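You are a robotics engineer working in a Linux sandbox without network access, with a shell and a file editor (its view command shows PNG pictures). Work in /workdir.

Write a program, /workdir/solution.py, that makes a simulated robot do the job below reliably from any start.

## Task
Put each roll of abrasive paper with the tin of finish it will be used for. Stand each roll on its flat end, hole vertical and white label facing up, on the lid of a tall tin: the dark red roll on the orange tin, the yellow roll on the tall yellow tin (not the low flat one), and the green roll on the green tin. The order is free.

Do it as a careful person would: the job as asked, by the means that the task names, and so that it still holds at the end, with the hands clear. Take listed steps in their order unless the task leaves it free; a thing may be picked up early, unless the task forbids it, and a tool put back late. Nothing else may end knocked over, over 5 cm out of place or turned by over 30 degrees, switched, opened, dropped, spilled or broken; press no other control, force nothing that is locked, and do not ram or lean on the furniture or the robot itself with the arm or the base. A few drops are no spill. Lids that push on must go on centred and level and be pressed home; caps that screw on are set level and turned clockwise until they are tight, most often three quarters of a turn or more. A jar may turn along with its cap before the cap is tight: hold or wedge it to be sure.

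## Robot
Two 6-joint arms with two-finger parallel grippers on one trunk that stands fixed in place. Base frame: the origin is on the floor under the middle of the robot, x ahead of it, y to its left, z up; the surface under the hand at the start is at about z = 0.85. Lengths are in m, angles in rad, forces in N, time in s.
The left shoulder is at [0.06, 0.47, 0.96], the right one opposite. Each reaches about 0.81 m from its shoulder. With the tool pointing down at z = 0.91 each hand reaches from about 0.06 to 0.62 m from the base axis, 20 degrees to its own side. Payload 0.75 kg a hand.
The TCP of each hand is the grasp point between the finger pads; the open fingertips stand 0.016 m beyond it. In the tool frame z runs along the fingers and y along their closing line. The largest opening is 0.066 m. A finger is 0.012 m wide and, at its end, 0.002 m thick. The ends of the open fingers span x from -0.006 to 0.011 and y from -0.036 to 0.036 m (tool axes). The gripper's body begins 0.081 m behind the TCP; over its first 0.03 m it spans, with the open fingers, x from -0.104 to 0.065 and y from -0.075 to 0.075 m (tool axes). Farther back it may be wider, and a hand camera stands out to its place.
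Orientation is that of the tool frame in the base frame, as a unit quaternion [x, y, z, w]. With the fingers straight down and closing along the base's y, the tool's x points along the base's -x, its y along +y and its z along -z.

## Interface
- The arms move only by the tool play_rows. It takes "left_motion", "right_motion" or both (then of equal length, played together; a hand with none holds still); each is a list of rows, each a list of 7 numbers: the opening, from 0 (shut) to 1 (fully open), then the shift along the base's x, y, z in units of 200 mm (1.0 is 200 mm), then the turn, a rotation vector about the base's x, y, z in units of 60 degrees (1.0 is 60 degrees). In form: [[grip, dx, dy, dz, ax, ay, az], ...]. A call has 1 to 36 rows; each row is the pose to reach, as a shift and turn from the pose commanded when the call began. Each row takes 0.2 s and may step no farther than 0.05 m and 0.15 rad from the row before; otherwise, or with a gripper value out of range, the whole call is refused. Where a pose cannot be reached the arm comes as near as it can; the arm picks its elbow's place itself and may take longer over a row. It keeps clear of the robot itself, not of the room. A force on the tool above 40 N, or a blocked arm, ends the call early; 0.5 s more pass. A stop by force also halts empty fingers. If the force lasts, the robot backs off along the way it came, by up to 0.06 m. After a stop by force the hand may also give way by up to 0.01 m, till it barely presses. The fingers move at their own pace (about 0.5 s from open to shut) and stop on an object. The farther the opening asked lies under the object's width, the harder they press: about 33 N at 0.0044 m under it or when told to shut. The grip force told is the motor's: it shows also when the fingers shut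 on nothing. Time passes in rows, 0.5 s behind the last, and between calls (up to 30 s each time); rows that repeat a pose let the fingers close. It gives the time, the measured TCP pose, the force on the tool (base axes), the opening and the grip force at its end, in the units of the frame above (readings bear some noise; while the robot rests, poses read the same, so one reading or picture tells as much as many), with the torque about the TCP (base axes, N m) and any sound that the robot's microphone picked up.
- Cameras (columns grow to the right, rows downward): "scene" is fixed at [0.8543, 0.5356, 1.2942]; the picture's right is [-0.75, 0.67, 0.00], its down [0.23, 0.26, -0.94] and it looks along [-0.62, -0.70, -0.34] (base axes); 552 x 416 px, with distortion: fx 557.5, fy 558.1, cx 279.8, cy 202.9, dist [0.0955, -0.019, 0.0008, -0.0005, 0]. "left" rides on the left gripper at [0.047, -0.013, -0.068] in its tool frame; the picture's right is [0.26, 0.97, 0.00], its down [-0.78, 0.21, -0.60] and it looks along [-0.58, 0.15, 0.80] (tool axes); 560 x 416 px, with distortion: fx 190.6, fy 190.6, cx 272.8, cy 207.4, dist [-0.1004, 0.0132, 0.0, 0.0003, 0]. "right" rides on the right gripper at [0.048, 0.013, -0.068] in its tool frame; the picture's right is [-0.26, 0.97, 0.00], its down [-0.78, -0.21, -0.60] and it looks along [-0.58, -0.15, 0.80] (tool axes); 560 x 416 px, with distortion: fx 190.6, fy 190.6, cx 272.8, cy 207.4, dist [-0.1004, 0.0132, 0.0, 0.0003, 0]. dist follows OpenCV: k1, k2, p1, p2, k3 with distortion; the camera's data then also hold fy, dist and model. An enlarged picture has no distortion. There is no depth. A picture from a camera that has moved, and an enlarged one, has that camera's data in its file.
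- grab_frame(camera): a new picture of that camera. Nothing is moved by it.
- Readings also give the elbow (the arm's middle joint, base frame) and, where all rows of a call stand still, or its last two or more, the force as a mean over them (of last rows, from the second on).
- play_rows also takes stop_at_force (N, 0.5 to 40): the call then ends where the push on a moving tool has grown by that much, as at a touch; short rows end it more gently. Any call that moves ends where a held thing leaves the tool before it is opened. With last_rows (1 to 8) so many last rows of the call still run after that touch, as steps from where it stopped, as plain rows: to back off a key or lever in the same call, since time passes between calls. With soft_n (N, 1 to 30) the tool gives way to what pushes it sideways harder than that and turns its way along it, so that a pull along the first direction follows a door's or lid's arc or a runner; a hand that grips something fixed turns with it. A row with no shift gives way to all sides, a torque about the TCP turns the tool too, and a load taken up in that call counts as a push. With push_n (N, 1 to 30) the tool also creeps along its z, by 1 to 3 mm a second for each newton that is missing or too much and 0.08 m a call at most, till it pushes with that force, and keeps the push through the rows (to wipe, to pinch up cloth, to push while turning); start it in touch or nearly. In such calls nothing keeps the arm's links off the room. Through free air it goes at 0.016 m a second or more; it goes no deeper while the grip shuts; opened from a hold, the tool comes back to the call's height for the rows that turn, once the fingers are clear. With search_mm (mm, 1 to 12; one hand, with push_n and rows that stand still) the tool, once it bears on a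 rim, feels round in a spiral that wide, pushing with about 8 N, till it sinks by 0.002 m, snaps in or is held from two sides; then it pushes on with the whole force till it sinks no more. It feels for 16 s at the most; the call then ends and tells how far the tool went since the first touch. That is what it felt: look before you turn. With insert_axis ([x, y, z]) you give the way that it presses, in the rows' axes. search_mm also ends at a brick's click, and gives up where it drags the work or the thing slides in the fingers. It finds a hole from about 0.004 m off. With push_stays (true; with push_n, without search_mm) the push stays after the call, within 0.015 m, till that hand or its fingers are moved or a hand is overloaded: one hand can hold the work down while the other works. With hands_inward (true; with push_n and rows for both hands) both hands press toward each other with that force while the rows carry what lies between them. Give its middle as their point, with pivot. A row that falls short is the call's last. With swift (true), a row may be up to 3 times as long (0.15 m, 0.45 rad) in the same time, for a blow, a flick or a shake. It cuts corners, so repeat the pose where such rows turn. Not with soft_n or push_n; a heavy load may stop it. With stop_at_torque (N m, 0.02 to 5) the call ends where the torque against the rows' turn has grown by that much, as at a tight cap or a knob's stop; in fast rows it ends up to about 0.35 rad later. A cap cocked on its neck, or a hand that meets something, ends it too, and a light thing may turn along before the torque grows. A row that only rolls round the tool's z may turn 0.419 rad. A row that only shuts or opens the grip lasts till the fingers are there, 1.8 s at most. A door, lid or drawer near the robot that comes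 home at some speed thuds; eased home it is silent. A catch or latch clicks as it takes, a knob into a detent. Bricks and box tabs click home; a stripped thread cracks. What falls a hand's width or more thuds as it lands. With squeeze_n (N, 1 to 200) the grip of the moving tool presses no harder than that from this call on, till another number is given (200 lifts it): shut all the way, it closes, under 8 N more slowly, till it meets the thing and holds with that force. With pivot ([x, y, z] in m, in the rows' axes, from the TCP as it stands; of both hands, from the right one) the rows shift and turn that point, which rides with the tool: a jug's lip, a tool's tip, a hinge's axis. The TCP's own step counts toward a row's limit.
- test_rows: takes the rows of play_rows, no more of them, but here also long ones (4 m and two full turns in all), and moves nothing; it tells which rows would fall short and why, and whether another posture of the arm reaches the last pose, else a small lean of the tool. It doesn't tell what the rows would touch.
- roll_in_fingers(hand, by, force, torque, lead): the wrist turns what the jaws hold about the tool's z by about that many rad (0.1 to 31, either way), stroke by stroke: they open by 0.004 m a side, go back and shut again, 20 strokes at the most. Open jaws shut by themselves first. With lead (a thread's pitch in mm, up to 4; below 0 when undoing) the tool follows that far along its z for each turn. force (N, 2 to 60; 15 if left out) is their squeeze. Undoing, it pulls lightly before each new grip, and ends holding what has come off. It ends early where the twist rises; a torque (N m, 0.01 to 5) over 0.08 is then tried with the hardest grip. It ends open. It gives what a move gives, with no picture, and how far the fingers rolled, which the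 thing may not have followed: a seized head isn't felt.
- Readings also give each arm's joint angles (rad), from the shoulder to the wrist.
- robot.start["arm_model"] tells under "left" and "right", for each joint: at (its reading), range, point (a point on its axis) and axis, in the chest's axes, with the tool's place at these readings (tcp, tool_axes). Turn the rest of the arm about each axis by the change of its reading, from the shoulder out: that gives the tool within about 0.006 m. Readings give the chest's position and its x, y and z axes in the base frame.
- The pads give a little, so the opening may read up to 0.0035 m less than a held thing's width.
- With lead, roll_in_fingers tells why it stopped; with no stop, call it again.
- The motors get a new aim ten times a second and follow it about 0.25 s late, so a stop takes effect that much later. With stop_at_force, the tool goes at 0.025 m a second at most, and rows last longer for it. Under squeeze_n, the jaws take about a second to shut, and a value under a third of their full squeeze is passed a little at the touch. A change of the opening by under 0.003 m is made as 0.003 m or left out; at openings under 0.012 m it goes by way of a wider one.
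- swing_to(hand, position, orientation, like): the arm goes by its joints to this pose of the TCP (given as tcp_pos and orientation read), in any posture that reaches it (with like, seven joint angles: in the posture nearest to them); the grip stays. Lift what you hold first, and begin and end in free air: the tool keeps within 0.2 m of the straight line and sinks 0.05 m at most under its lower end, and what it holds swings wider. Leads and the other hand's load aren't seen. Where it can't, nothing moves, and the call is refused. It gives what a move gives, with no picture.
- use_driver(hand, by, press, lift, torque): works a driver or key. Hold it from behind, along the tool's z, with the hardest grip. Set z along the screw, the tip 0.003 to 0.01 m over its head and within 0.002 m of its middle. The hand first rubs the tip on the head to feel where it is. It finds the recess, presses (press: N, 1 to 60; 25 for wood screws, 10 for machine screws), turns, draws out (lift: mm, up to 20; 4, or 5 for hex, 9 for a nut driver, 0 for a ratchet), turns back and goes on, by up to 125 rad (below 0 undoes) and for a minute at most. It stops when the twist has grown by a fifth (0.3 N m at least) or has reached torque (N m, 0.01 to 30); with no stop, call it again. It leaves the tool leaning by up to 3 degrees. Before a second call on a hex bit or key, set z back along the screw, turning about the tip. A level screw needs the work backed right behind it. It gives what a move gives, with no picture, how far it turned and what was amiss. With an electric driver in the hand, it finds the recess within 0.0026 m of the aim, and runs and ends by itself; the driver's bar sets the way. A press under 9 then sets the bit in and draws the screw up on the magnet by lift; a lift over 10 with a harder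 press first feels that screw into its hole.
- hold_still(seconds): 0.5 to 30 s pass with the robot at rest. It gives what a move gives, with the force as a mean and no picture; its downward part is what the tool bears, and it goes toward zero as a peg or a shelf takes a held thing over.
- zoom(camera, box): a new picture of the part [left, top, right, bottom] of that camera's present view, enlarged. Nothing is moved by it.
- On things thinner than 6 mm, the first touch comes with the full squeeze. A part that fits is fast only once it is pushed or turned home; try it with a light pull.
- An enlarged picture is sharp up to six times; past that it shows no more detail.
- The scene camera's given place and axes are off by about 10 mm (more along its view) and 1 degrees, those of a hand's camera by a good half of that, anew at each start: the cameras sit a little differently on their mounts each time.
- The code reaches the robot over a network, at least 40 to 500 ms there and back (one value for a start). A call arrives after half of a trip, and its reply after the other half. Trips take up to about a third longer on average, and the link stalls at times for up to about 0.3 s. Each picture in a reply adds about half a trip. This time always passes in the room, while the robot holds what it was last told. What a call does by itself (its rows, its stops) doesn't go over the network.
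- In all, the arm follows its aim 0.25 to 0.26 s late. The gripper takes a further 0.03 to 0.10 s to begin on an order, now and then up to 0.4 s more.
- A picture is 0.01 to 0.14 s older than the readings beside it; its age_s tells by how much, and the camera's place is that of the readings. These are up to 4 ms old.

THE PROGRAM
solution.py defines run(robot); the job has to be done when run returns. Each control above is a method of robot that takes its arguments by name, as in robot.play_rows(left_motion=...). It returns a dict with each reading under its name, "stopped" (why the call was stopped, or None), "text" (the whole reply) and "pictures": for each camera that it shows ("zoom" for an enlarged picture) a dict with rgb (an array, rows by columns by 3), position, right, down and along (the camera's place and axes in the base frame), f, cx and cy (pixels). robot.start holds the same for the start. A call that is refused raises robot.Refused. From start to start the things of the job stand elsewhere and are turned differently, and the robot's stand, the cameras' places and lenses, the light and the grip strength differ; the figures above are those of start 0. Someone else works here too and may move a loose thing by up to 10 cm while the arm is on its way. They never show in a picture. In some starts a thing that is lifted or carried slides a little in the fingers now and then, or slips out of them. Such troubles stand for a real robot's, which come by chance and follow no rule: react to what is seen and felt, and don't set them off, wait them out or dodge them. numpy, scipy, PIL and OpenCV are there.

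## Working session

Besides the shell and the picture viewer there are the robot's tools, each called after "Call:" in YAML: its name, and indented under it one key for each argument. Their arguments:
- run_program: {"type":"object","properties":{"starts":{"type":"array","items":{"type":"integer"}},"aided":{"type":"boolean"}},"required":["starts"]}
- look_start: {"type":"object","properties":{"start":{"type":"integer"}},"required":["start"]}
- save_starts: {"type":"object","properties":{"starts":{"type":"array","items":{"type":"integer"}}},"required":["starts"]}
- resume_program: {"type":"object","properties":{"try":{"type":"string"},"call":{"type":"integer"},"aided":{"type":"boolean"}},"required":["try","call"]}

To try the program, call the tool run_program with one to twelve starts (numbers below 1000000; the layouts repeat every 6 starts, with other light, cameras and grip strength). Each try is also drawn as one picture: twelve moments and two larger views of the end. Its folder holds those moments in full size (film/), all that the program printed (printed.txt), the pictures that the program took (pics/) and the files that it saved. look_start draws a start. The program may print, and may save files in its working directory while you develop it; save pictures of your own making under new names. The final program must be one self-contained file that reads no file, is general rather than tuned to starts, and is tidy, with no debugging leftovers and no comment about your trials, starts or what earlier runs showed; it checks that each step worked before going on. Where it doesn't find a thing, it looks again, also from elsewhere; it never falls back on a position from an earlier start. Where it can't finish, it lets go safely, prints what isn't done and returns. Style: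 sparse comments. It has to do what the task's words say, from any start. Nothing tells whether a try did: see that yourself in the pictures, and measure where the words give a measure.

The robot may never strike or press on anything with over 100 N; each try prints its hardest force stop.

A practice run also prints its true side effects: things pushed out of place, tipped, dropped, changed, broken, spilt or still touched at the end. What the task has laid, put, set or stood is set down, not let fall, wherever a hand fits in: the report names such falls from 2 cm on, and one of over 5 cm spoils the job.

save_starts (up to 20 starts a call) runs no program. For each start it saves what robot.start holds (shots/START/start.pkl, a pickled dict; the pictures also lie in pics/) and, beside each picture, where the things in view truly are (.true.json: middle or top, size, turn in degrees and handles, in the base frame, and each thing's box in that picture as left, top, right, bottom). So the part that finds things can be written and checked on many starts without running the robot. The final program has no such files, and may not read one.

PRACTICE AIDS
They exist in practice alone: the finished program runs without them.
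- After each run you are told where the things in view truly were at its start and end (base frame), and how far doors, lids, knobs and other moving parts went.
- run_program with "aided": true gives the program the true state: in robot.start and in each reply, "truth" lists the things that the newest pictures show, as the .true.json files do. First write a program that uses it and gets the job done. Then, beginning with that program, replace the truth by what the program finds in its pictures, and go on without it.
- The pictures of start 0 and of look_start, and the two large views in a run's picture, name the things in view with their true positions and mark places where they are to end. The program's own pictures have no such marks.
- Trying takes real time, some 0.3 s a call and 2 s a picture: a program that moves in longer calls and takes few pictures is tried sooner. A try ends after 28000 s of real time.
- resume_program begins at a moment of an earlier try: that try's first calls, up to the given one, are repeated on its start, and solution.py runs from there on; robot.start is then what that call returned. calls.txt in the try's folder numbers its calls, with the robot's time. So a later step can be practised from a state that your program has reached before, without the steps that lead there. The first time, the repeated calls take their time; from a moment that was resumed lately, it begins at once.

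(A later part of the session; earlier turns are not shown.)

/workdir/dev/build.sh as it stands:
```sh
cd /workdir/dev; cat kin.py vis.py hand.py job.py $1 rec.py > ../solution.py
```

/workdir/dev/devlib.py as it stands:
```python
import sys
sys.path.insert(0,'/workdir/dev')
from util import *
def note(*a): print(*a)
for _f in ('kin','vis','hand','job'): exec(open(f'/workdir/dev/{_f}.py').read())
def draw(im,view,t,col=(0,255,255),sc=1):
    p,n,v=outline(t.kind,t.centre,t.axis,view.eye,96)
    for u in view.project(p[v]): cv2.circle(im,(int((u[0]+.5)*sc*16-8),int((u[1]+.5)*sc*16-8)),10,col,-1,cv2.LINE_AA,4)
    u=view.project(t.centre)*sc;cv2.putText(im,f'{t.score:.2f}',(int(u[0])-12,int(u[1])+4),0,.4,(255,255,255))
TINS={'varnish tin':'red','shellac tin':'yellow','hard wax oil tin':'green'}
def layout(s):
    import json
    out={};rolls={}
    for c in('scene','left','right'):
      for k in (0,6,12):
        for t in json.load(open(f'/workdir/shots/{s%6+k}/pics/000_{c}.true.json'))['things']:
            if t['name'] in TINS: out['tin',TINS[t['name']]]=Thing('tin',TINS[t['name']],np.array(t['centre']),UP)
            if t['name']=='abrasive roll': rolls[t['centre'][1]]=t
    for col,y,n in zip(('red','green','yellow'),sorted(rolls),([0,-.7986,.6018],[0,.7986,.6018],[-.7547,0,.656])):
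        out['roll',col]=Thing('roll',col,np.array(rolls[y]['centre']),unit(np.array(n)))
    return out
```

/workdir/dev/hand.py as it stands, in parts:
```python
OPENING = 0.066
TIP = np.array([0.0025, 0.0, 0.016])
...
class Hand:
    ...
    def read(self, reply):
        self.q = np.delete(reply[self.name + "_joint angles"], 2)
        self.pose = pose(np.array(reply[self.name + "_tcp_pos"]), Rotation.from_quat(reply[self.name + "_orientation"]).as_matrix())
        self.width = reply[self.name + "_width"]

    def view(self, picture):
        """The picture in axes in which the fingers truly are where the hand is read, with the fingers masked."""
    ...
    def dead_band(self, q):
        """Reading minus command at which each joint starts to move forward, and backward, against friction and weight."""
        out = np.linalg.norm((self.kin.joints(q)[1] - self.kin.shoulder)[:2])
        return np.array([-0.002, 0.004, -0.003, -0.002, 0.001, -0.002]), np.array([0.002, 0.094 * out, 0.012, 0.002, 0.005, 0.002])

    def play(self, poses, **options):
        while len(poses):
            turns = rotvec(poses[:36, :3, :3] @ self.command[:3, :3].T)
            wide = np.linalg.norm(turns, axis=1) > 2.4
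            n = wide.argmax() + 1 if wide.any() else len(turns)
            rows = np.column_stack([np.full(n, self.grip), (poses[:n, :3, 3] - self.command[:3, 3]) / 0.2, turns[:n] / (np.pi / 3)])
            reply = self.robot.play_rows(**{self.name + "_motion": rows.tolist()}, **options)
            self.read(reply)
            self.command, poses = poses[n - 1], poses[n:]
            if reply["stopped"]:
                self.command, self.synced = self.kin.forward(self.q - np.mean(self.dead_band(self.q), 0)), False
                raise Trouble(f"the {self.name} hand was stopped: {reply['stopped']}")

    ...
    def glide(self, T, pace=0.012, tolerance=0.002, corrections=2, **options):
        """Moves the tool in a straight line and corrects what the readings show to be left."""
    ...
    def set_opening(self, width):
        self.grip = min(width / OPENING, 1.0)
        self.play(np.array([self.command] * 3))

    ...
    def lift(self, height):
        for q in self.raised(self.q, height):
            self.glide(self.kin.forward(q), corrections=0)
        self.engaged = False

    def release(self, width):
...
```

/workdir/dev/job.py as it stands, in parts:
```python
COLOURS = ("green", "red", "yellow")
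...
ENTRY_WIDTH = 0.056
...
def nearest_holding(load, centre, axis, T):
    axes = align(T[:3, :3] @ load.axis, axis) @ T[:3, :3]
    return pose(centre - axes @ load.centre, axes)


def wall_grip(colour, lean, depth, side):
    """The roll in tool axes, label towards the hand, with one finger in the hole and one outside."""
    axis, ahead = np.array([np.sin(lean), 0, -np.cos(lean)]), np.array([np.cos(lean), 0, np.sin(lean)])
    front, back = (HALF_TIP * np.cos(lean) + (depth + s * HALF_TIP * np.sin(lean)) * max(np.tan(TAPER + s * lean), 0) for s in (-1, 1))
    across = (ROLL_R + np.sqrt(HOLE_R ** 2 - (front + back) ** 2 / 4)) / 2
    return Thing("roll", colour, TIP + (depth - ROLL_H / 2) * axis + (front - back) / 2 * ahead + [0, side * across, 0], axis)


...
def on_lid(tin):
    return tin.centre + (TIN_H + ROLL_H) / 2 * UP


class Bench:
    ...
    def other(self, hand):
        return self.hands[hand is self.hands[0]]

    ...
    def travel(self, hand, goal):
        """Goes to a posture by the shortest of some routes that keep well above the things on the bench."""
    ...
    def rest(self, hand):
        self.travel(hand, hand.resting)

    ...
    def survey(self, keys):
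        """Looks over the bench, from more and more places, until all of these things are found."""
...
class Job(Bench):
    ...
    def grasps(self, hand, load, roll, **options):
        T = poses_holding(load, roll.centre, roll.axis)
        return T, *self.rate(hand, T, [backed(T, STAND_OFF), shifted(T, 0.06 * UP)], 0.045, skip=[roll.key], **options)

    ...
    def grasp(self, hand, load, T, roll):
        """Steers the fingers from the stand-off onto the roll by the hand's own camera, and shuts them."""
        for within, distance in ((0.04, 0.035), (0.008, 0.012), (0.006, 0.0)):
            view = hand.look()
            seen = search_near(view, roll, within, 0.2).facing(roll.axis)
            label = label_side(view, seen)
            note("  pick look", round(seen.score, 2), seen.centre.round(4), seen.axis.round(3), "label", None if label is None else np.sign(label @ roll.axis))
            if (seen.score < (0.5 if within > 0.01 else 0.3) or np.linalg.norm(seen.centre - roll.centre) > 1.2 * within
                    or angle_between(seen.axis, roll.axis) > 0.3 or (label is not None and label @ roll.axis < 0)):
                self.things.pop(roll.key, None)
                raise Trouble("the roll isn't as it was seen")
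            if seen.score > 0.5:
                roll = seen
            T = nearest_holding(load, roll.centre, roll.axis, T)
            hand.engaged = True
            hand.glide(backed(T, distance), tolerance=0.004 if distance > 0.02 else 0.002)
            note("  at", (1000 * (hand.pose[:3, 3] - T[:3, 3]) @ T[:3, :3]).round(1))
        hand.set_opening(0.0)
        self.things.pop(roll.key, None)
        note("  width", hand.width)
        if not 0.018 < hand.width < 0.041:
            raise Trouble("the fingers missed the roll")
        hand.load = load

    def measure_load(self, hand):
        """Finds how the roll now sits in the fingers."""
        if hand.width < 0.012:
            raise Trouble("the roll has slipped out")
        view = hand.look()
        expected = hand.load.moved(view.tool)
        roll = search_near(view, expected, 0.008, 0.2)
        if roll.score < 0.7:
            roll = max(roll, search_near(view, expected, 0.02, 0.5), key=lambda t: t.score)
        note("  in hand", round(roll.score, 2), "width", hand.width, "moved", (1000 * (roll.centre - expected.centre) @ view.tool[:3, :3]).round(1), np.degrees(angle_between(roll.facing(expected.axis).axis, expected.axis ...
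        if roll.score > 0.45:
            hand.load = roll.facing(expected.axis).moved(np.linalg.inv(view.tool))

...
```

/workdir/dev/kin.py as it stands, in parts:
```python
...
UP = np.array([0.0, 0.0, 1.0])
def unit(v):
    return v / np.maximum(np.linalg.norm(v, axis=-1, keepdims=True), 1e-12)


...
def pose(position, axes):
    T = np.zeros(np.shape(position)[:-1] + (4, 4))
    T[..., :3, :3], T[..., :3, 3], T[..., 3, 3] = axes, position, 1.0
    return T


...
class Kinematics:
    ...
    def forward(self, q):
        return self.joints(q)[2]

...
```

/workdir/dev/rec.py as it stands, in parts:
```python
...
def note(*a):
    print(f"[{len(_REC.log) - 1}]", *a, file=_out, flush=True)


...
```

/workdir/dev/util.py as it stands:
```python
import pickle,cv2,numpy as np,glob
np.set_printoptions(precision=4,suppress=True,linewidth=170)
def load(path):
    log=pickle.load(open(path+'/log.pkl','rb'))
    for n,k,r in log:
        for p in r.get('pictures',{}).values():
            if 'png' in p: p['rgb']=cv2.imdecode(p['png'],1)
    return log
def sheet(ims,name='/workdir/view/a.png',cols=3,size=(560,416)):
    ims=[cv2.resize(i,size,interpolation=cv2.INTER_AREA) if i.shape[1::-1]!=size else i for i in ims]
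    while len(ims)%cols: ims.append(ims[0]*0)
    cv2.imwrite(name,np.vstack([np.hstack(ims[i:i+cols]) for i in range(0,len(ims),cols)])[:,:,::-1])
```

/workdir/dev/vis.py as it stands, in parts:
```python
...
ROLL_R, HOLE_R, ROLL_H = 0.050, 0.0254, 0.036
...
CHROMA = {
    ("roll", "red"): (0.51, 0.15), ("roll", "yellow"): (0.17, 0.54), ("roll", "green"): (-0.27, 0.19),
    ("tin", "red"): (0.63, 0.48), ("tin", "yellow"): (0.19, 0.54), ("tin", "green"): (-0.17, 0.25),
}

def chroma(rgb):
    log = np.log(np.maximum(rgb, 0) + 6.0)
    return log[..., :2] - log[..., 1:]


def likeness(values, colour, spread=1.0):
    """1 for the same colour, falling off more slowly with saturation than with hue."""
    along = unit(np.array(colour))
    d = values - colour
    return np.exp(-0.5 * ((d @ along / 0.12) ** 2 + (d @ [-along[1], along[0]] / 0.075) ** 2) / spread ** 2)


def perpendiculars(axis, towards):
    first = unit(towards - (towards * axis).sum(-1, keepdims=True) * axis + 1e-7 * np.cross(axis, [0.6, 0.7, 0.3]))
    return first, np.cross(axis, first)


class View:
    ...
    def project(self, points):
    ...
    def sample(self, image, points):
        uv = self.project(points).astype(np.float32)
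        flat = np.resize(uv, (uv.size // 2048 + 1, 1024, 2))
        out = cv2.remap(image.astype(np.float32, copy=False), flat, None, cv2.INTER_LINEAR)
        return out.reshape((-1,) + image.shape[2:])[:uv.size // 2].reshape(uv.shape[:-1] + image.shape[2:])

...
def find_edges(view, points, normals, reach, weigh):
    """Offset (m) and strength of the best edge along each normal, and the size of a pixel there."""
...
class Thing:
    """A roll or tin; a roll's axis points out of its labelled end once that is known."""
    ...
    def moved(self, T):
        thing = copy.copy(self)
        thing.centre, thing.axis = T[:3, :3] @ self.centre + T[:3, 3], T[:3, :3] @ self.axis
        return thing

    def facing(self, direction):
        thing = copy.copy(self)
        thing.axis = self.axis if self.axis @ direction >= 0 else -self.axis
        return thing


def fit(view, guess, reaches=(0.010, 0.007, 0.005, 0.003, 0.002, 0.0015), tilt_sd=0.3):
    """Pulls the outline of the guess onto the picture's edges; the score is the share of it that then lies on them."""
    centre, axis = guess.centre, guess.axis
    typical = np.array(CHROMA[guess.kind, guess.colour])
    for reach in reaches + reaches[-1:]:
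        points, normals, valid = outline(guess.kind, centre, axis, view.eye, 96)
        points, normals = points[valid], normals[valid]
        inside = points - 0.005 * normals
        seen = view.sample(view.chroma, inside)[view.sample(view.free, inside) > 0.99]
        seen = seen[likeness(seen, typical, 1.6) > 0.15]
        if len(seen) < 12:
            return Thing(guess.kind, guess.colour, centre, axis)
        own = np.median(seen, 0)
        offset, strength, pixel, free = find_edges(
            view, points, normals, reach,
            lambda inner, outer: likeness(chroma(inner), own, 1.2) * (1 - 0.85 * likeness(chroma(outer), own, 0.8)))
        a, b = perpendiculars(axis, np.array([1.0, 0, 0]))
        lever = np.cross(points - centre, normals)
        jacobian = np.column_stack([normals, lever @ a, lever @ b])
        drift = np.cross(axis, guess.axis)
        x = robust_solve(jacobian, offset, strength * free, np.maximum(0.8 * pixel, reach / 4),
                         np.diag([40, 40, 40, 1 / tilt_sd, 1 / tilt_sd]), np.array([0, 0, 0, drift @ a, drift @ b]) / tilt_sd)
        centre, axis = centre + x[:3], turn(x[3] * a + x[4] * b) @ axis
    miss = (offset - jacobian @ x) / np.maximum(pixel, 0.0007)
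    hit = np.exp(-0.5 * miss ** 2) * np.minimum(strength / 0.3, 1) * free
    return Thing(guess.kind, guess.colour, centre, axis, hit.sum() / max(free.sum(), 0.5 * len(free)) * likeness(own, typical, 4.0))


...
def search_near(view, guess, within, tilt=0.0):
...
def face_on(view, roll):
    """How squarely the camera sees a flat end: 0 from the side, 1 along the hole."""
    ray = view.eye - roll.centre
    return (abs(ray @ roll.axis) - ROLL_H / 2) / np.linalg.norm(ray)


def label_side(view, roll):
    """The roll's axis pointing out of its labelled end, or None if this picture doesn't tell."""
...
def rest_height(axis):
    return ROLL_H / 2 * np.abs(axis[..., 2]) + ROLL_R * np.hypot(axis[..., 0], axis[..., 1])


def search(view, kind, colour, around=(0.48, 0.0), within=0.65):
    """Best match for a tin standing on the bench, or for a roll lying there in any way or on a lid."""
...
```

```bash
cd /workdir; cat > dev/exp2.py <<'E'


def run(robot):
    J = Job(robot)
    J.survey(list(CHROMA))
    rng = np.random.default_rng(int(J.hands[0].pose[0, 3] * 1e4))
    tests = [(17, 21, 200), (17, 15, 200), (30, 14, 200), (30, 9, 200), (30, 14, 14), (30, 9, 14), (38, 7, 200), (38, 7, 14), (24, 12, 200)]
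    shape = lambda roll: "%5.1f %5.1f" % (np.degrees(np.arctan2(roll.axis[0], -roll.axis[2])), 1000 * ((roll.centre - TIP) @ roll.axis + ROLL_H / 2))
    for colour, hand in (("red", J.hands[1]), ("yellow", J.hands[0]), ("green", J.hands[0])):
        for lean, depth, squeeze in tests:
          try:
            if ("roll", colour) not in J.things:
                J.survey([("roll", colour)])
            roll = J.things["roll", colour].facing(UP)
            options = []
            for side in (-1, 1):
                load = wall_grip(colour, np.radians(lean), depth / 1000, side)
                T, q, cost = J.grasps(hand, load, roll)
                cost += rng.random(len(cost)) * 0.3 + 0.2 * np.abs(q - hand.q).max(-1)
                i = cost.argmin()
                options.append((cost[i], load, T[i], q[i]))
            cost, load, T, q = min(options, key=lambda o: o[0])
            J.things["roll", colour] = roll
            J.rest(J.other(hand))
            hand.grip = ENTRY_WIDTH / OPENING
            J.travel(hand, q)
            hand.play(np.array([hand.command]), squeeze_n=squeeze)
            J.grasp(hand, load, T, roll)
            hand.set_opening(0)
            J.measure_load(hand)
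            a, w0 = shape(hand.load), hand.width
            back, T = hand.load.moved(hand.pose), hand.pose
            hand.lift(0.06)
            J.measure_load(hand)
            b = shape(hand.load)
            hand.glide(nearest_holding(hand.load, back.centre + 0.1 * UP, unit(back.axis + 1.5 * UP), T), pace=0.03, corrections=0)
            J.measure_load(hand)
            note("TEST", lean, depth, squeeze, colour.ljust(6), "|", a, "|", b, "|", shape(hand.load), "|", w0, hand.width, "side", np.sign(load.centre[1]), "y", T[2, 1].round(2))
            hand.glide(nearest_holding(hand.load, back.centre + 0.03 * UP, back.axis, T), corrections=0)
            hand.glide(nearest_holding(hand.load, back.centre + 0.001 * UP, back.axis, T))
            hand.release(ENTRY_WIDTH)
            J.things["roll", colour] = back
          except Trouble as t:
            note("TROUBLE", t)
            hand.release(ENTRY_WIDTH)
            J.things.pop(("roll", colour), None)
E
python3 - <<'E'
s=open('/workdir/dev/job.py').read()
s=s.replace("(0.5 if within > 0.01 else 0.3)","(0.45 if within > 0.01 else 0.2)").replace("if roll.score > 0.45:\n            hand.load","if roll.score > 0.3:\n            hand.load")
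open('/workdir/dev/job.py','w').write(s)
s=open('/workdir/dev/hand.py').read()
s=s.replace("self.command, self.synced = self.kin.forward(self.q - np.mean(self.dead_band(self.q), 0)), False","self.command = self.pose")
open('/workdir/dev/hand.py','w').write(s)
E
sh dev/build.sh exp2.py
```

```text
(no output)
```

Call:
run_program:
  starts: [12,7]
  aided: true

```text
start 12: the program ran to its end; ended at 607 s after 453 calls; force stops 2, the hardest at 41 N; side effects: abrasive roll was let fall 3 cm into its place; picture: runs/010_start12/film.png
truly, at the start (base frame, m): abrasive roll middle [0.35, -0.245, 0.901], turned -90.0 degrees; varnish tin middle [0.502, -0.19, 0.909], turned -56.0 degrees; abrasive roll middle [0.344, 0.134, 0.899], turned -89.0 degrees; shellac tin middle [0.542, 0.175, 0.909], turned 67.0 degrees; abrasive roll middle [0.35, -0.095, 0.901], turned -90.0 degrees; hard wax oil tin middle [0.538, -0.011, 0.909], turned -168.0 degrees; battery pack middle [0.35, -0.17, 0.885], turned -90.0 degrees; tape measure middle [0.4, 0.13, 0.883], turned -90.0 degrees; oak rail middle [0.52, -0.4, 0.865], turned -97.0 degrees; ash board middle [0.38, 0.45, 0.86], turned 0.0 degrees; middle bench drawer middle [0.429, -0.075, 0.695], slid to 0.0 (shut 0.0, open 0.36); right dowel middle [0.57, 0.36, 0.898], slid to 0.0 (shut 0.0, open 0.014); glue brush middle [0.62, -0.38, 0.857], turned -90.0 degrees; walnut board middle [0.33, -0.57, 0.861], turned -90.0 degrees
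truly, at the end (base frame, m): abrasive roll middle [0.348, -0.257, 0.868], turned -97.0 degrees; varnish tin middle [0.502, -0.19, 0.909], turned -56.0 degrees; abrasive roll middle [0.377, 0.155, 0.868], turned -121.0 degrees; shellac tin middle [0.542, 0.175, 0.909], turned 67.0 degrees; abrasive roll middle [0.392, -0.084, 0.9], turned 146.0 degrees; hard wax oil tin middle [0.538, -0.011, 0.909], turned -168.0 degrees; battery pack middle [0.35, -0.169, 0.885], turned -91.0 degrees; oak rail middle [0.52, -0.4, 0.865], turned -97.0 degrees; walnut board middle [0.33, -0.57, 0.861], turned -90.0 degrees; glue brush middle [0.62, -0.38, 0.857], turned -90.0 degrees; tape measure middle [0.448, 0.137, 0.883], turned -88.0 degrees
truly, parts that move: middle bench drawer slides from 0 (shut) to 360 (open) mm: 0 at the start, 0 to 0 on the way, 0 at the end; right dowel slides from 0 (shut) to 14 (open) mm: 0 at the start, 0 to 0 on the way, 0 at the end; left dowel slides from 0 (shut) to 14 (open) mm: 0 at the start, 0 to 0 on the way, 0 at the end
cpu 29

start 7: the program ran to its end; ended at 822 s after 497 calls; force stops 0; side effects: abrasive roll was dropped, not set down; abrasive roll was let fall 5 cm into its place; picture: runs/010_start7/film.png
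truly, at the start (base frame, m): abrasive roll middle [0.4, -0.145, 0.901], turned -90.0 degrees; varnish tin middle [0.557, -0.126, 0.909], turned -86.0 degrees; abrasive roll middle [0.394, 0.234, 0.899], turned -89.0 degrees; shellac tin middle [0.553, 0.286, 0.909], turned -172.0 degrees; abrasive roll middle [0.4, 0.005, 0.901], turned -90.0 degrees; hard wax oil tin middle [0.579, 0.075, 0.909], turned 32.0 degrees; tape measure middle [0.45, 0.23, 0.883], turned -90.0 degrees; battery pack middle [0.4, -0.07, 0.885], turned -90.0 degrees; ash board middle [0.43, 0.55, 0.86], turned 0.0 degrees; right dowel middle [0.62, 0.46, 0.898], slid to 0.0 (shut 0.0, open 0.014); oak rail middle [0.57, -0.3, 0.865], turned -97.0 degrees; sanding block middle [0.73, 0.25, 0.865], turned -73.0 degrees
truly, at the end (base frame, m): abrasive roll middle [0.393, -0.158, 0.868], turned -122.0 degrees; varnish tin middle [0.557, -0.126, 0.909], turned -86.0 degrees; abrasive roll middle [0.385, 0.238, 0.868], turned -116.0 degrees; shellac tin middle [0.553, 0.286, 0.909], turned -172.0 degrees; abrasive roll middle [0.409, 0.007, 0.9], turned -24.0 degrees; hard wax oil tin middle [0.579, 0.075, 0.909], turned 32.0 degrees; battery pack middle [0.4, -0.071, 0.885], turned -91.0 degrees; tape measure middle [0.454, 0.229, 0.883], turned -91.0 degrees; walnut board middle [0.38, -0.47, 0.861], turned -90.0 degrees; middle bench drawer middle [0.479, 0.025, 0.695], slid to 0.0 (shut 0.0, open 0.36); felt polishing block middle [0.75, 0.08, 0.871], turned -57.0 degrees; oak rail middle [0.57, -0.3, 0.865], turned -97.0 degrees; oil dish middle [0.77, -0.07, 0.873], turned -90.0 degrees; sanding block middle [0.73, 0.25, 0.865], turned -73.0 degrees
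truly, parts that move: right dowel slides from 0 (shut) to 14 (open) mm: 0 at the start, 0 to 0 on the way, 0 at the end; left dowel slides from 0 (shut) to 14 (open) mm: 0 at the start, 0 to 0 on the way, 0 at the end; middle bench drawer slides from 0 (shut) to 360 (open) mm: 0 at the start, 0 to 0 on the way, 0 at the end
cpu 25
```

```bash
cd /workdir; cat runs/010*/out.txt | grep "TEST" | cut -d' ' -f3- | sort -n -s -k1,1 -k2,2n -k3,3n; cat runs/010*/out.txt | grep "TROUB" | cut -c1-100
```

```text
17 15 200 red    |  17.8  15.2 |  17.8  15.2 |  17.8  15.1 | 0.0249 0.0244 side -1.0 y 0.49
17 15 200 yellow |  15.8  15.2 |  15.7  15.5 |  15.3  15.5 | 0.0252 0.0249 side -1.0 y -0.07
17 15 200 red    |  17.6  14.9 |  17.9  15.0 |  17.4  14.3 | 0.0254 0.0254 side -1.0 y 0.38
17 15 200 yellow |  17.9  14.5 |  18.0  14.5 |  17.7  14.1 | 0.0246 0.0246 side -1.0 y 0.32
17 21 200 red    |  17.6  21.9 |  17.7  22.0 |  17.3  21.8 | 0.0255 0.0255 side -1.0 y 0.68
17 21 200 yellow |  15.2  21.9 |  12.6  22.0 |  12.2  22.0 | 0.0249 0.0244 side -1.0 y 0.08
17 21 200 red    |  16.5  22.0 |  15.9  22.5 |  14.8  21.7 | 0.0261 0.0257 side -1.0 y 0.6
17 21 200 yellow |  17.1  20.6 |  17.2  20.6 |  16.8  20.4 | 0.0254 0.0254 side -1.0 y 0.28
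24 12 200 red    |  24.5  11.9 |  24.4  12.2 |  24.4  12.2 | 0.0252 0.0252 side 1.0 y 0.03
24 12 200 yellow |  24.3  12.4 |  22.3  12.7 |  18.4  13.4 | 0.0244 0.0241 side -1.0 y -0.03
24 12 200 red    |  23.6  12.5 |  23.6  12.7 |  23.3  12.8 | 0.0254 0.0254 side 1.0 y 0.03
24 12 200 yellow |  23.9  12.0 |  21.1  11.9 |  20.9  11.8 | 0.0254 0.025 side -1.0 y 0.0
30 9 14 red    |  33.3   9.4 |  27.3   9.5 |  27.1   9.4 | 0.0255 0.0246 side -1.0 y -0.2
30 9 14 yellow |  30.2  10.4 |  29.7  11.3 |  29.6  11.1 | 0.0252 0.0252 side 1.0 y 0.02
30 9 14 red    |  32.3  10.6 |  28.2  10.6 |  28.3   9.8 | 0.0265 0.0257 side -1.0 y 0.24
30 9 14 yellow |  26.0  10.6 |  24.1  10.4 |  23.8  10.3 | 0.025 0.0246 side -1.0 y 0.33
30 9 200 red    |  30.9   9.5 |  29.3   9.5 |  29.1   9.4 | 0.0252 0.0252 side -1.0 y -0.13
30 9 200 red    |  31.0  10.1 |  30.9  10.1 |  30.5   9.9 | 0.0261 0.0254 side -1.0 y 0.52
30 9 200 yellow |  31.6   9.1 |  27.9   9.0 |  27.6   8.7 | 0.0257 0.025 side -1.0 y 0.18
30 14 14 red    |  30.4  15.3 |  26.5  14.9 |  26.1  14.7 | 0.0272 0.0258 side -1.0 y -0.01
30 14 14 yellow |  30.3  16.5 |  26.4  17.1 |  26.1  16.9 | 0.0269 0.0263 side 1.0 y 0.03
30 14 14 red    |  31.6  15.6 |  11.9  16.0 |  11.8  15.7 | 0.0277 0.0246 side -1.0 y 0.44
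30 14 14 yellow |  29.5  15.0 |  23.5  14.9 |  23.2  14.6 | 0.0265 0.0254 side -1.0 y 0.07
30 14 200 red    |  29.9  13.9 |  30.0  14.1 |  29.8  13.9 | 0.0263 0.0258 side -1.0 y -0.06
30 14 200 yellow |  20.0  15.3 |  20.0  15.3 |  20.1  15.6 | 0.0252 0.0252 side 1.0 y -0.09
30 14 200 red    |  30.3  15.5 |  13.3  16.1 |  12.5  15.7 | 0.0273 0.025 side -1.0 y 0.39
30 14 200 yellow |  30.6  13.1 |  29.6  13.2 |  29.4  12.8 | 0.0265 0.0257 side -1.0 y 0.29
38 7 14 yellow |  38.2   9.6 |  37.5   9.5 |  37.4   9.4 | 0.0263 0.0263 side -1.0 y -0.04
38 7 14 yellow |  38.0   8.3 |  37.4   8.3 |  30.6   8.5 | 0.0265 0.0254 side -1.0 y -0.04
38 7 200 red    |  38.0   6.2 |  39.1   6.5 |  39.1   6.3 | 0.0255 0.0252 side 1.0 y -0.26
38 7 200 yellow |  37.7   9.2 |  37.7   9.0 |  37.7   9.1 | 0.0252 0.0252 side -1.0 y -0.06
38 7 200 red    |  34.9   8.8 |  22.4   9.0 |  22.4   9.0 | 0.0257 0.025 side -1.0 y 0.3
[146] TROUBLE the roll isn't as it was seen
[234] TROUBLE the roll isn't as it was seen
[277] TROUBLE the left hand was stopped: stopped in row 3 (left hand): the force on the tool passed 
[303] TROUBLE the left hand was stopped: stopped in row 4 (left hand): the force on the tool passed 
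[373] TROUBLE the left hand can't reach there
[384] TROUBLE the roll isn't as it was seen
[396] TROUBLE the left hand can't reach there
[407] TROUBLE the left hand can't reach there
[416] TROUBLE the left hand can't reach there
[425] TROUBLE the left hand can't reach there
[434] TROUBLE the left hand can't reach there
[443] TROUBLE the left hand can't reach there
[452] TROUBLE the roll isn't as it was seen
[143] TROUBLE the roll isn't as it was seen
[289] TROUBLE the roll isn't as it was seen
[347] TROUBLE the left hand can't reach there
[364] TROUBLE the left hand can't reach there
[383] TROUBLE the left hand can't reach there
[401] TROUBLE the left hand can't reach there
[420] TROUBLE the left hand can't reach there
[437] TROUBLE the left hand can't reach there
[454] TROUBLE the left hand can't reach there
[475] TROUBLE the left hand can't reach there
[495] TROUBLE the left hand can't reach there
```

```bash
cd /workdir; cat >> dev/devlib.py <<'E'
import types
def views(run):
    """yields (index, hand, view) replaying the hands' readings"""
    log=load(glob.glob('/workdir/runs/'+run)[0]);rb=types.SimpleNamespace(start=log[0][2]);H={n:Hand(rb,n) for n in('left','right')}
    for i,(n,k,r) in enumerate(log):
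        if i and 'left_width' in r:
            for h in H.values(): h.read(r)
        if n=='grab_frame' and k['camera'] in H:
            h=H[k['camera']];v=h.view(r['pictures'][k['camera']]);v.raw=r['pictures'][k['camera']]['rgb'];v.truth=r.get('truth');yield i,h,v
def crop(v,things,size=150,sc=3):
    im=cv2.resize(v.raw,None,fx=sc,fy=sc,interpolation=cv2.INTER_CUBIC)
    for t in things: draw(im,v,t,sc=sc)
    u=np.mean([v.project(t.centre) for t in things],0)
    return cv2.getRectSubPix(im,(size*sc,size*sc),tuple(map(float,u*sc)))
E
cat > /tmp/a.py <<'E'
import sys;sys.path.insert(0,'dev')
from devlib import *
import os
if os.path.exists('view/a.png'): os.remove('view/a.png')
ims=[]
for run,s,idx,c in (('009_start8',8,170,'yellow'),('009_start2',2,40,'green'),('009_start6',6,103,'red'),('009_start4',4,15,'green'),('009_start1',1,18,'green'),('009_start1',1,11,'green')):
    L=layout(s)
    for i,h,v in views(run):
        if i==idx:
            if i>20:
                t=search_near(v,L['tin',c],.04);r=search_near(v,Thing('roll',c,on_lid(L['tin',c]),UP),.04)
                print(run,t.score,t.centre-L['tin',c].centre,t.axis,r.score,r.centre-on_lid(L['tin',c]));ims.append(crop(v,[t,r],130))
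            else:
                g=L['roll',c] if i!=18 else wall_grip(c,.53,.014,1).moved(v.tool)
                r=search_near(v,g,.02);ims.append(crop(v,[r],260,2))
sheet(ims,size=(420,420))
E
python3 /tmp/a.py
```

```text
009_start8 0.6585946646728329 [-0.0021  0.0026 -0.0166] [ 0.0442 -0.0462  0.998 ] 0.8183493565638368 [-0.0031  0.0038 -0.005 ]
009_start2 0.7470411320170626 [-0.003   0.0067 -0.0246] [0.0475 0.0313 0.9984] 0.8706531125299075 [-0.0037  0.0011 -0.005 ]
009_start6 0.5664005411130645 [ 0.0064  0.0069 -0.0122] [-0.0356  0.0094  0.9993] 0.9254359014753152 [0.0002 0.0035 0.0019]
```

View /workdir/view/a.png

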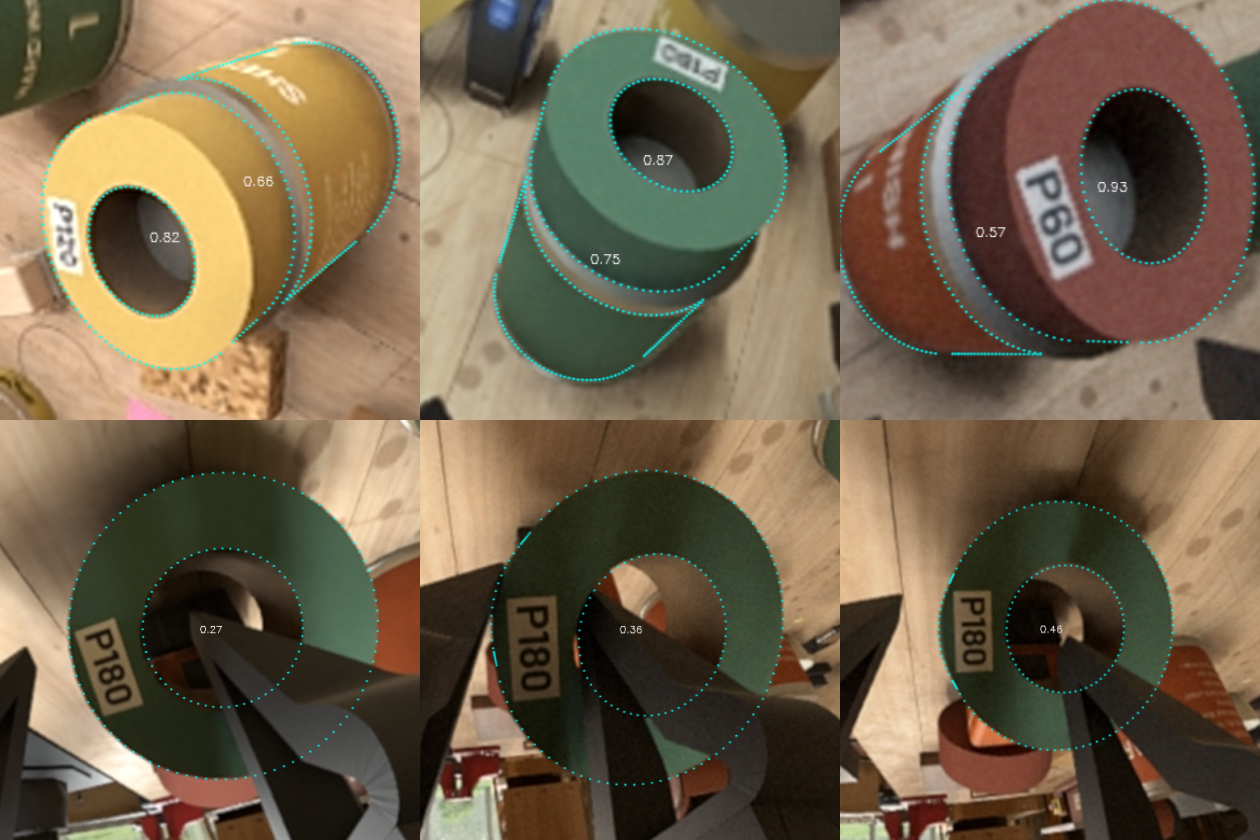

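```bash
cd /workdir; cat > dev/evalvis.py <<'E'
import sys,re;sys.path.insert(0,'/workdir/dev')
from devlib import *
from multiprocessing import Pool
def one(d):
    name=d.split('/')[-1];s=int(name.split('start')[1]);L=layout(s);txt=open(d+'/out.txt').read()
    out=[]
    first={c:min([int(a) for a in re.findall(r'\[(\d+)\] plan '+c,txt)],default=999) for c in COLOURS}
    grip={c:min([int(a) for a in re.findall(r'\[(\d+)\]   width',txt) if int(a)>first[c]],default=999) for c in COLOURS}
    last={c:max([int(a) for a in re.findall(r'\[(\d+)\] plan '+c,txt)],default=999) for c in COLOURS}
    res={c:min([int(a) for a in re.findall(r'\[(\d+)\] result '+c,txt) if int(a)>last[c]],default=999) for c in COLOURS}
    for n,(i,h,v) in enumerate(views(name)):
        near=any(first[c]<i<grip[c] for c in COLOURS)
        if n>2 and not near and n%5: continue
        for key in CHROMA:
            t=L[key];c=key[1]
            if near and not (key[0]=='roll' and first[c]<i<grip[c]): continue
            if key[0]=='roll' and i>=grip[c]:
                if i<res[c]: continue
                t=Thing('roll',c,on_lid(L['tin',c]),UP)
            f=search_near(v,t,.04,.2) if near else search(v,*key)
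            ok=np.linalg.norm(f.centre-t.centre)<.05 and abs(f.axis@t.axis)>.95
            poss=(abs(f.centre[2]-.909)<.05 and f.axis[2]>.97) if key[0]=='tin' else (.8<f.centre[2]-rest_height(f.axis)<1.06 and face_on(v,f)>.2)
            lab=label_side(v,f) if ok and key[0]=='roll' else None
            out.append((name,i,key,near,ok,poss,f.score,np.linalg.norm(t.centre-v.eye),0 if lab is None else np.sign(lab@t.axis)))
    return out
R=sum(Pool(2).map(one,[d for d in sorted(glob.glob('/workdir/runs/00[89]*')) if not d.endswith('12')]),[])
pickle.dump(R,open('/tmp/ev.pkl','wb'))
for key in CHROMA:
    for near in (False,True):
        tp=[r[6] for r in R if r[2]==key and r[3]==near and r[4] and r[7]<.45];fp=sorted([r[6] for r in R if r[2]==key and r[3]==near and not r[4] and r[5]])
        lab=[r[8] for r in R if r[2]==key and r[3]==near and r[4] and r[6]>.5]
        if tp: print(key,near,len(tp),np.percentile(tp,[0,10,25,50]).round(2),'false',np.round(fp[-3:],2),'label',[lab.count(x) for x in(1,0,-1)] if key[0]=='roll' else '')
E
time python3 dev/evalvis.py
cp dev/vis.py /tmp/vis_old.py
python3 - <<'E'
s=open('/workdir/dev/vis.py').read()
a=s.index("        seen = view.sample(view.chroma, inside)"); b=s.index("        a, b = perpendiculars(axis, np.array([1.0, 0, 0]))")
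s=s[:a]+'''        rgb = view.sample(view.rgb, inside)[view.sample(view.free, inside) > 0.99]
        seen, bright = chroma(rgb), rgb.sum(-1)
        dim = bright < 0.6 * np.percentile(np.r_[bright, 0], 90)
        keep = np.maximum(likeness(seen, typical, 1.6), dim * likeness(seen - SHADE, typical, 1.6)) > 0.15
        if keep.sum() < 12:
            return Thing(guess.kind, guess.colour, centre, axis)
        owns = [np.median(half, 0) for half in np.array_split(seen[keep][np.argsort(bright[keep])], 2)]

        def like(colours, spread):
            return np.maximum(*(likeness(chroma(colours), own, spread) for own in owns))

        offset, strength, pixel, free = find_edges(view, points, normals, reach, lambda inner, outer: like(inner, 1.2) * (1 - 0.85 * like(outer, 0.8)))
'''+s[b:]
s=s.replace("* likeness(own, typical, 4.0))","* likeness(np.array(owns), typical, 4.0).max())")
s=s.replace('''

def chroma(rgb):''','''SHADE = np.array([0.1, 0.3])  # shadows are lit by the wood and so look warmer


def chroma(rgb):''',1)
open('/workdir/dev/vis.py','w').write(s)
E
python3 dev/evalvis.py
```

```text
('roll', 'red') False 26 [0.67 0.72 0.82 0.88] false [0.39 0.44 0.47] label [18, 11, 0]
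('roll', 'red') True 39 [0.84 0.88 0.9  0.91] false [] label [39, 0, 0]
('roll', 'yellow') False 28 [0.71 0.78 0.82 0.87] false [0.45 0.46 0.47] label [22, 10, 0]
('roll', 'yellow') True 39 [0.81 0.84 0.86 0.88] false [] label [39, 0, 0]
('roll', 'green') False 72 [0.56 0.67 0.76 0.85] false [0.43 0.46 0.79] label [51, 21, 0]
('roll', 'green') True 43 [0.27 0.5  0.66 0.74] false [] label [32, 6, 0]
('tin', 'red') False 34 [0.27 0.55 0.62 0.67] false [0.49 0.67 0.71] label 
('tin', 'yellow') False 48 [0.25 0.45 0.68 0.75] false [0.5  0.52 0.56] label 
('tin', 'green') False 77 [0.19 0.57 0.63 0.69] false [0.43 0.44 0.46] label 
('roll', 'red') False 26 [0.65 0.72 0.83 0.89] false [0.4  0.44 0.44] label [20, 11, 0]
('roll', 'red') True 39 [0.88 0.89 0.9  0.91] false [] label [39, 0, 0]
('roll', 'yellow') False 28 [0.72 0.82 0.85 0.88] false [0.45 0.46 0.48] label [22, 10, 0]
('roll', 'yellow') True 39 [0.82 0.85 0.86 0.87] false [] label [39, 0, 0]
('roll', 'green') False 73 [0.56 0.72 0.78 0.87] false [0.4  0.46 0.54] label [51, 22, 0]
('roll', 'green') True 43 [0.7  0.76 0.8  0.84] false [] label [34, 9, 0]
('tin', 'red') False 35 [0.31 0.57 0.66 0.71] false [0.55 0.68 0.73] label 
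('tin', 'yellow') False 47 [0.27 0.51 0.7  0.76] false [0.51 0.52 0.56] label 
('tin', 'green') False 77 [0.25 0.63 0.68 0.74] false [0.45 0.46 0.53] label 
real	1m5.663s
user	1m58.961s
sys	0m3.145s
```

```bash
cd /workdir; cat > /tmp/a.py <<'E'
import sys;sys.path.insert(0,'dev')
from devlib import *
R=pickle.load(open('/tmp/ev.pkl','rb'))
for r in sorted([r for r in R if not r[4] and r[5] and r[6]>.53],key=lambda r:-r[6])[:6]:
    for i,h,v in views(r[0]):
        if i==r[1]:
            f=search(v,*r[2]);print(r[:3],round(f.score,2),f.centre.round(3),layout(int(r[0].split('start')[1]))[r[2]].centre,'range',np.linalg.norm(f.centre-v.eye).round(2))
E
python3 /tmp/a.py
```

```text
('009_start4', 3, ('tin', 'red')) 0.73 [ 0.526 -0.183  0.875] [ 0.496 -0.206  0.909] range 0.55
('009_start10', 8, ('tin', 'red')) 0.68 [ 0.79  -0.717  0.91 ] [ 0.496 -0.206  0.909] range 0.97
('008_start3', 104, ('tin', 'yellow')) 0.56 [0.534 0.329 0.935] [0.546 0.261 0.909] range 0.44
('009_start8', 130, ('tin', 'red')) 0.55 [ 0.817 -0.7    0.903] [ 0.583 -0.201  0.909] range 1.11
('008_start0', 94, ('tin', 'red')) 0.54 [ 0.543 -0.334  0.882] [ 0.502 -0.19   0.909] range 0.71
('009_start6', 110, ('roll', 'green')) 0.54 [ 0.534 -0.019  0.89 ] [ 0.35  -0.095  0.901] range 0.28
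```

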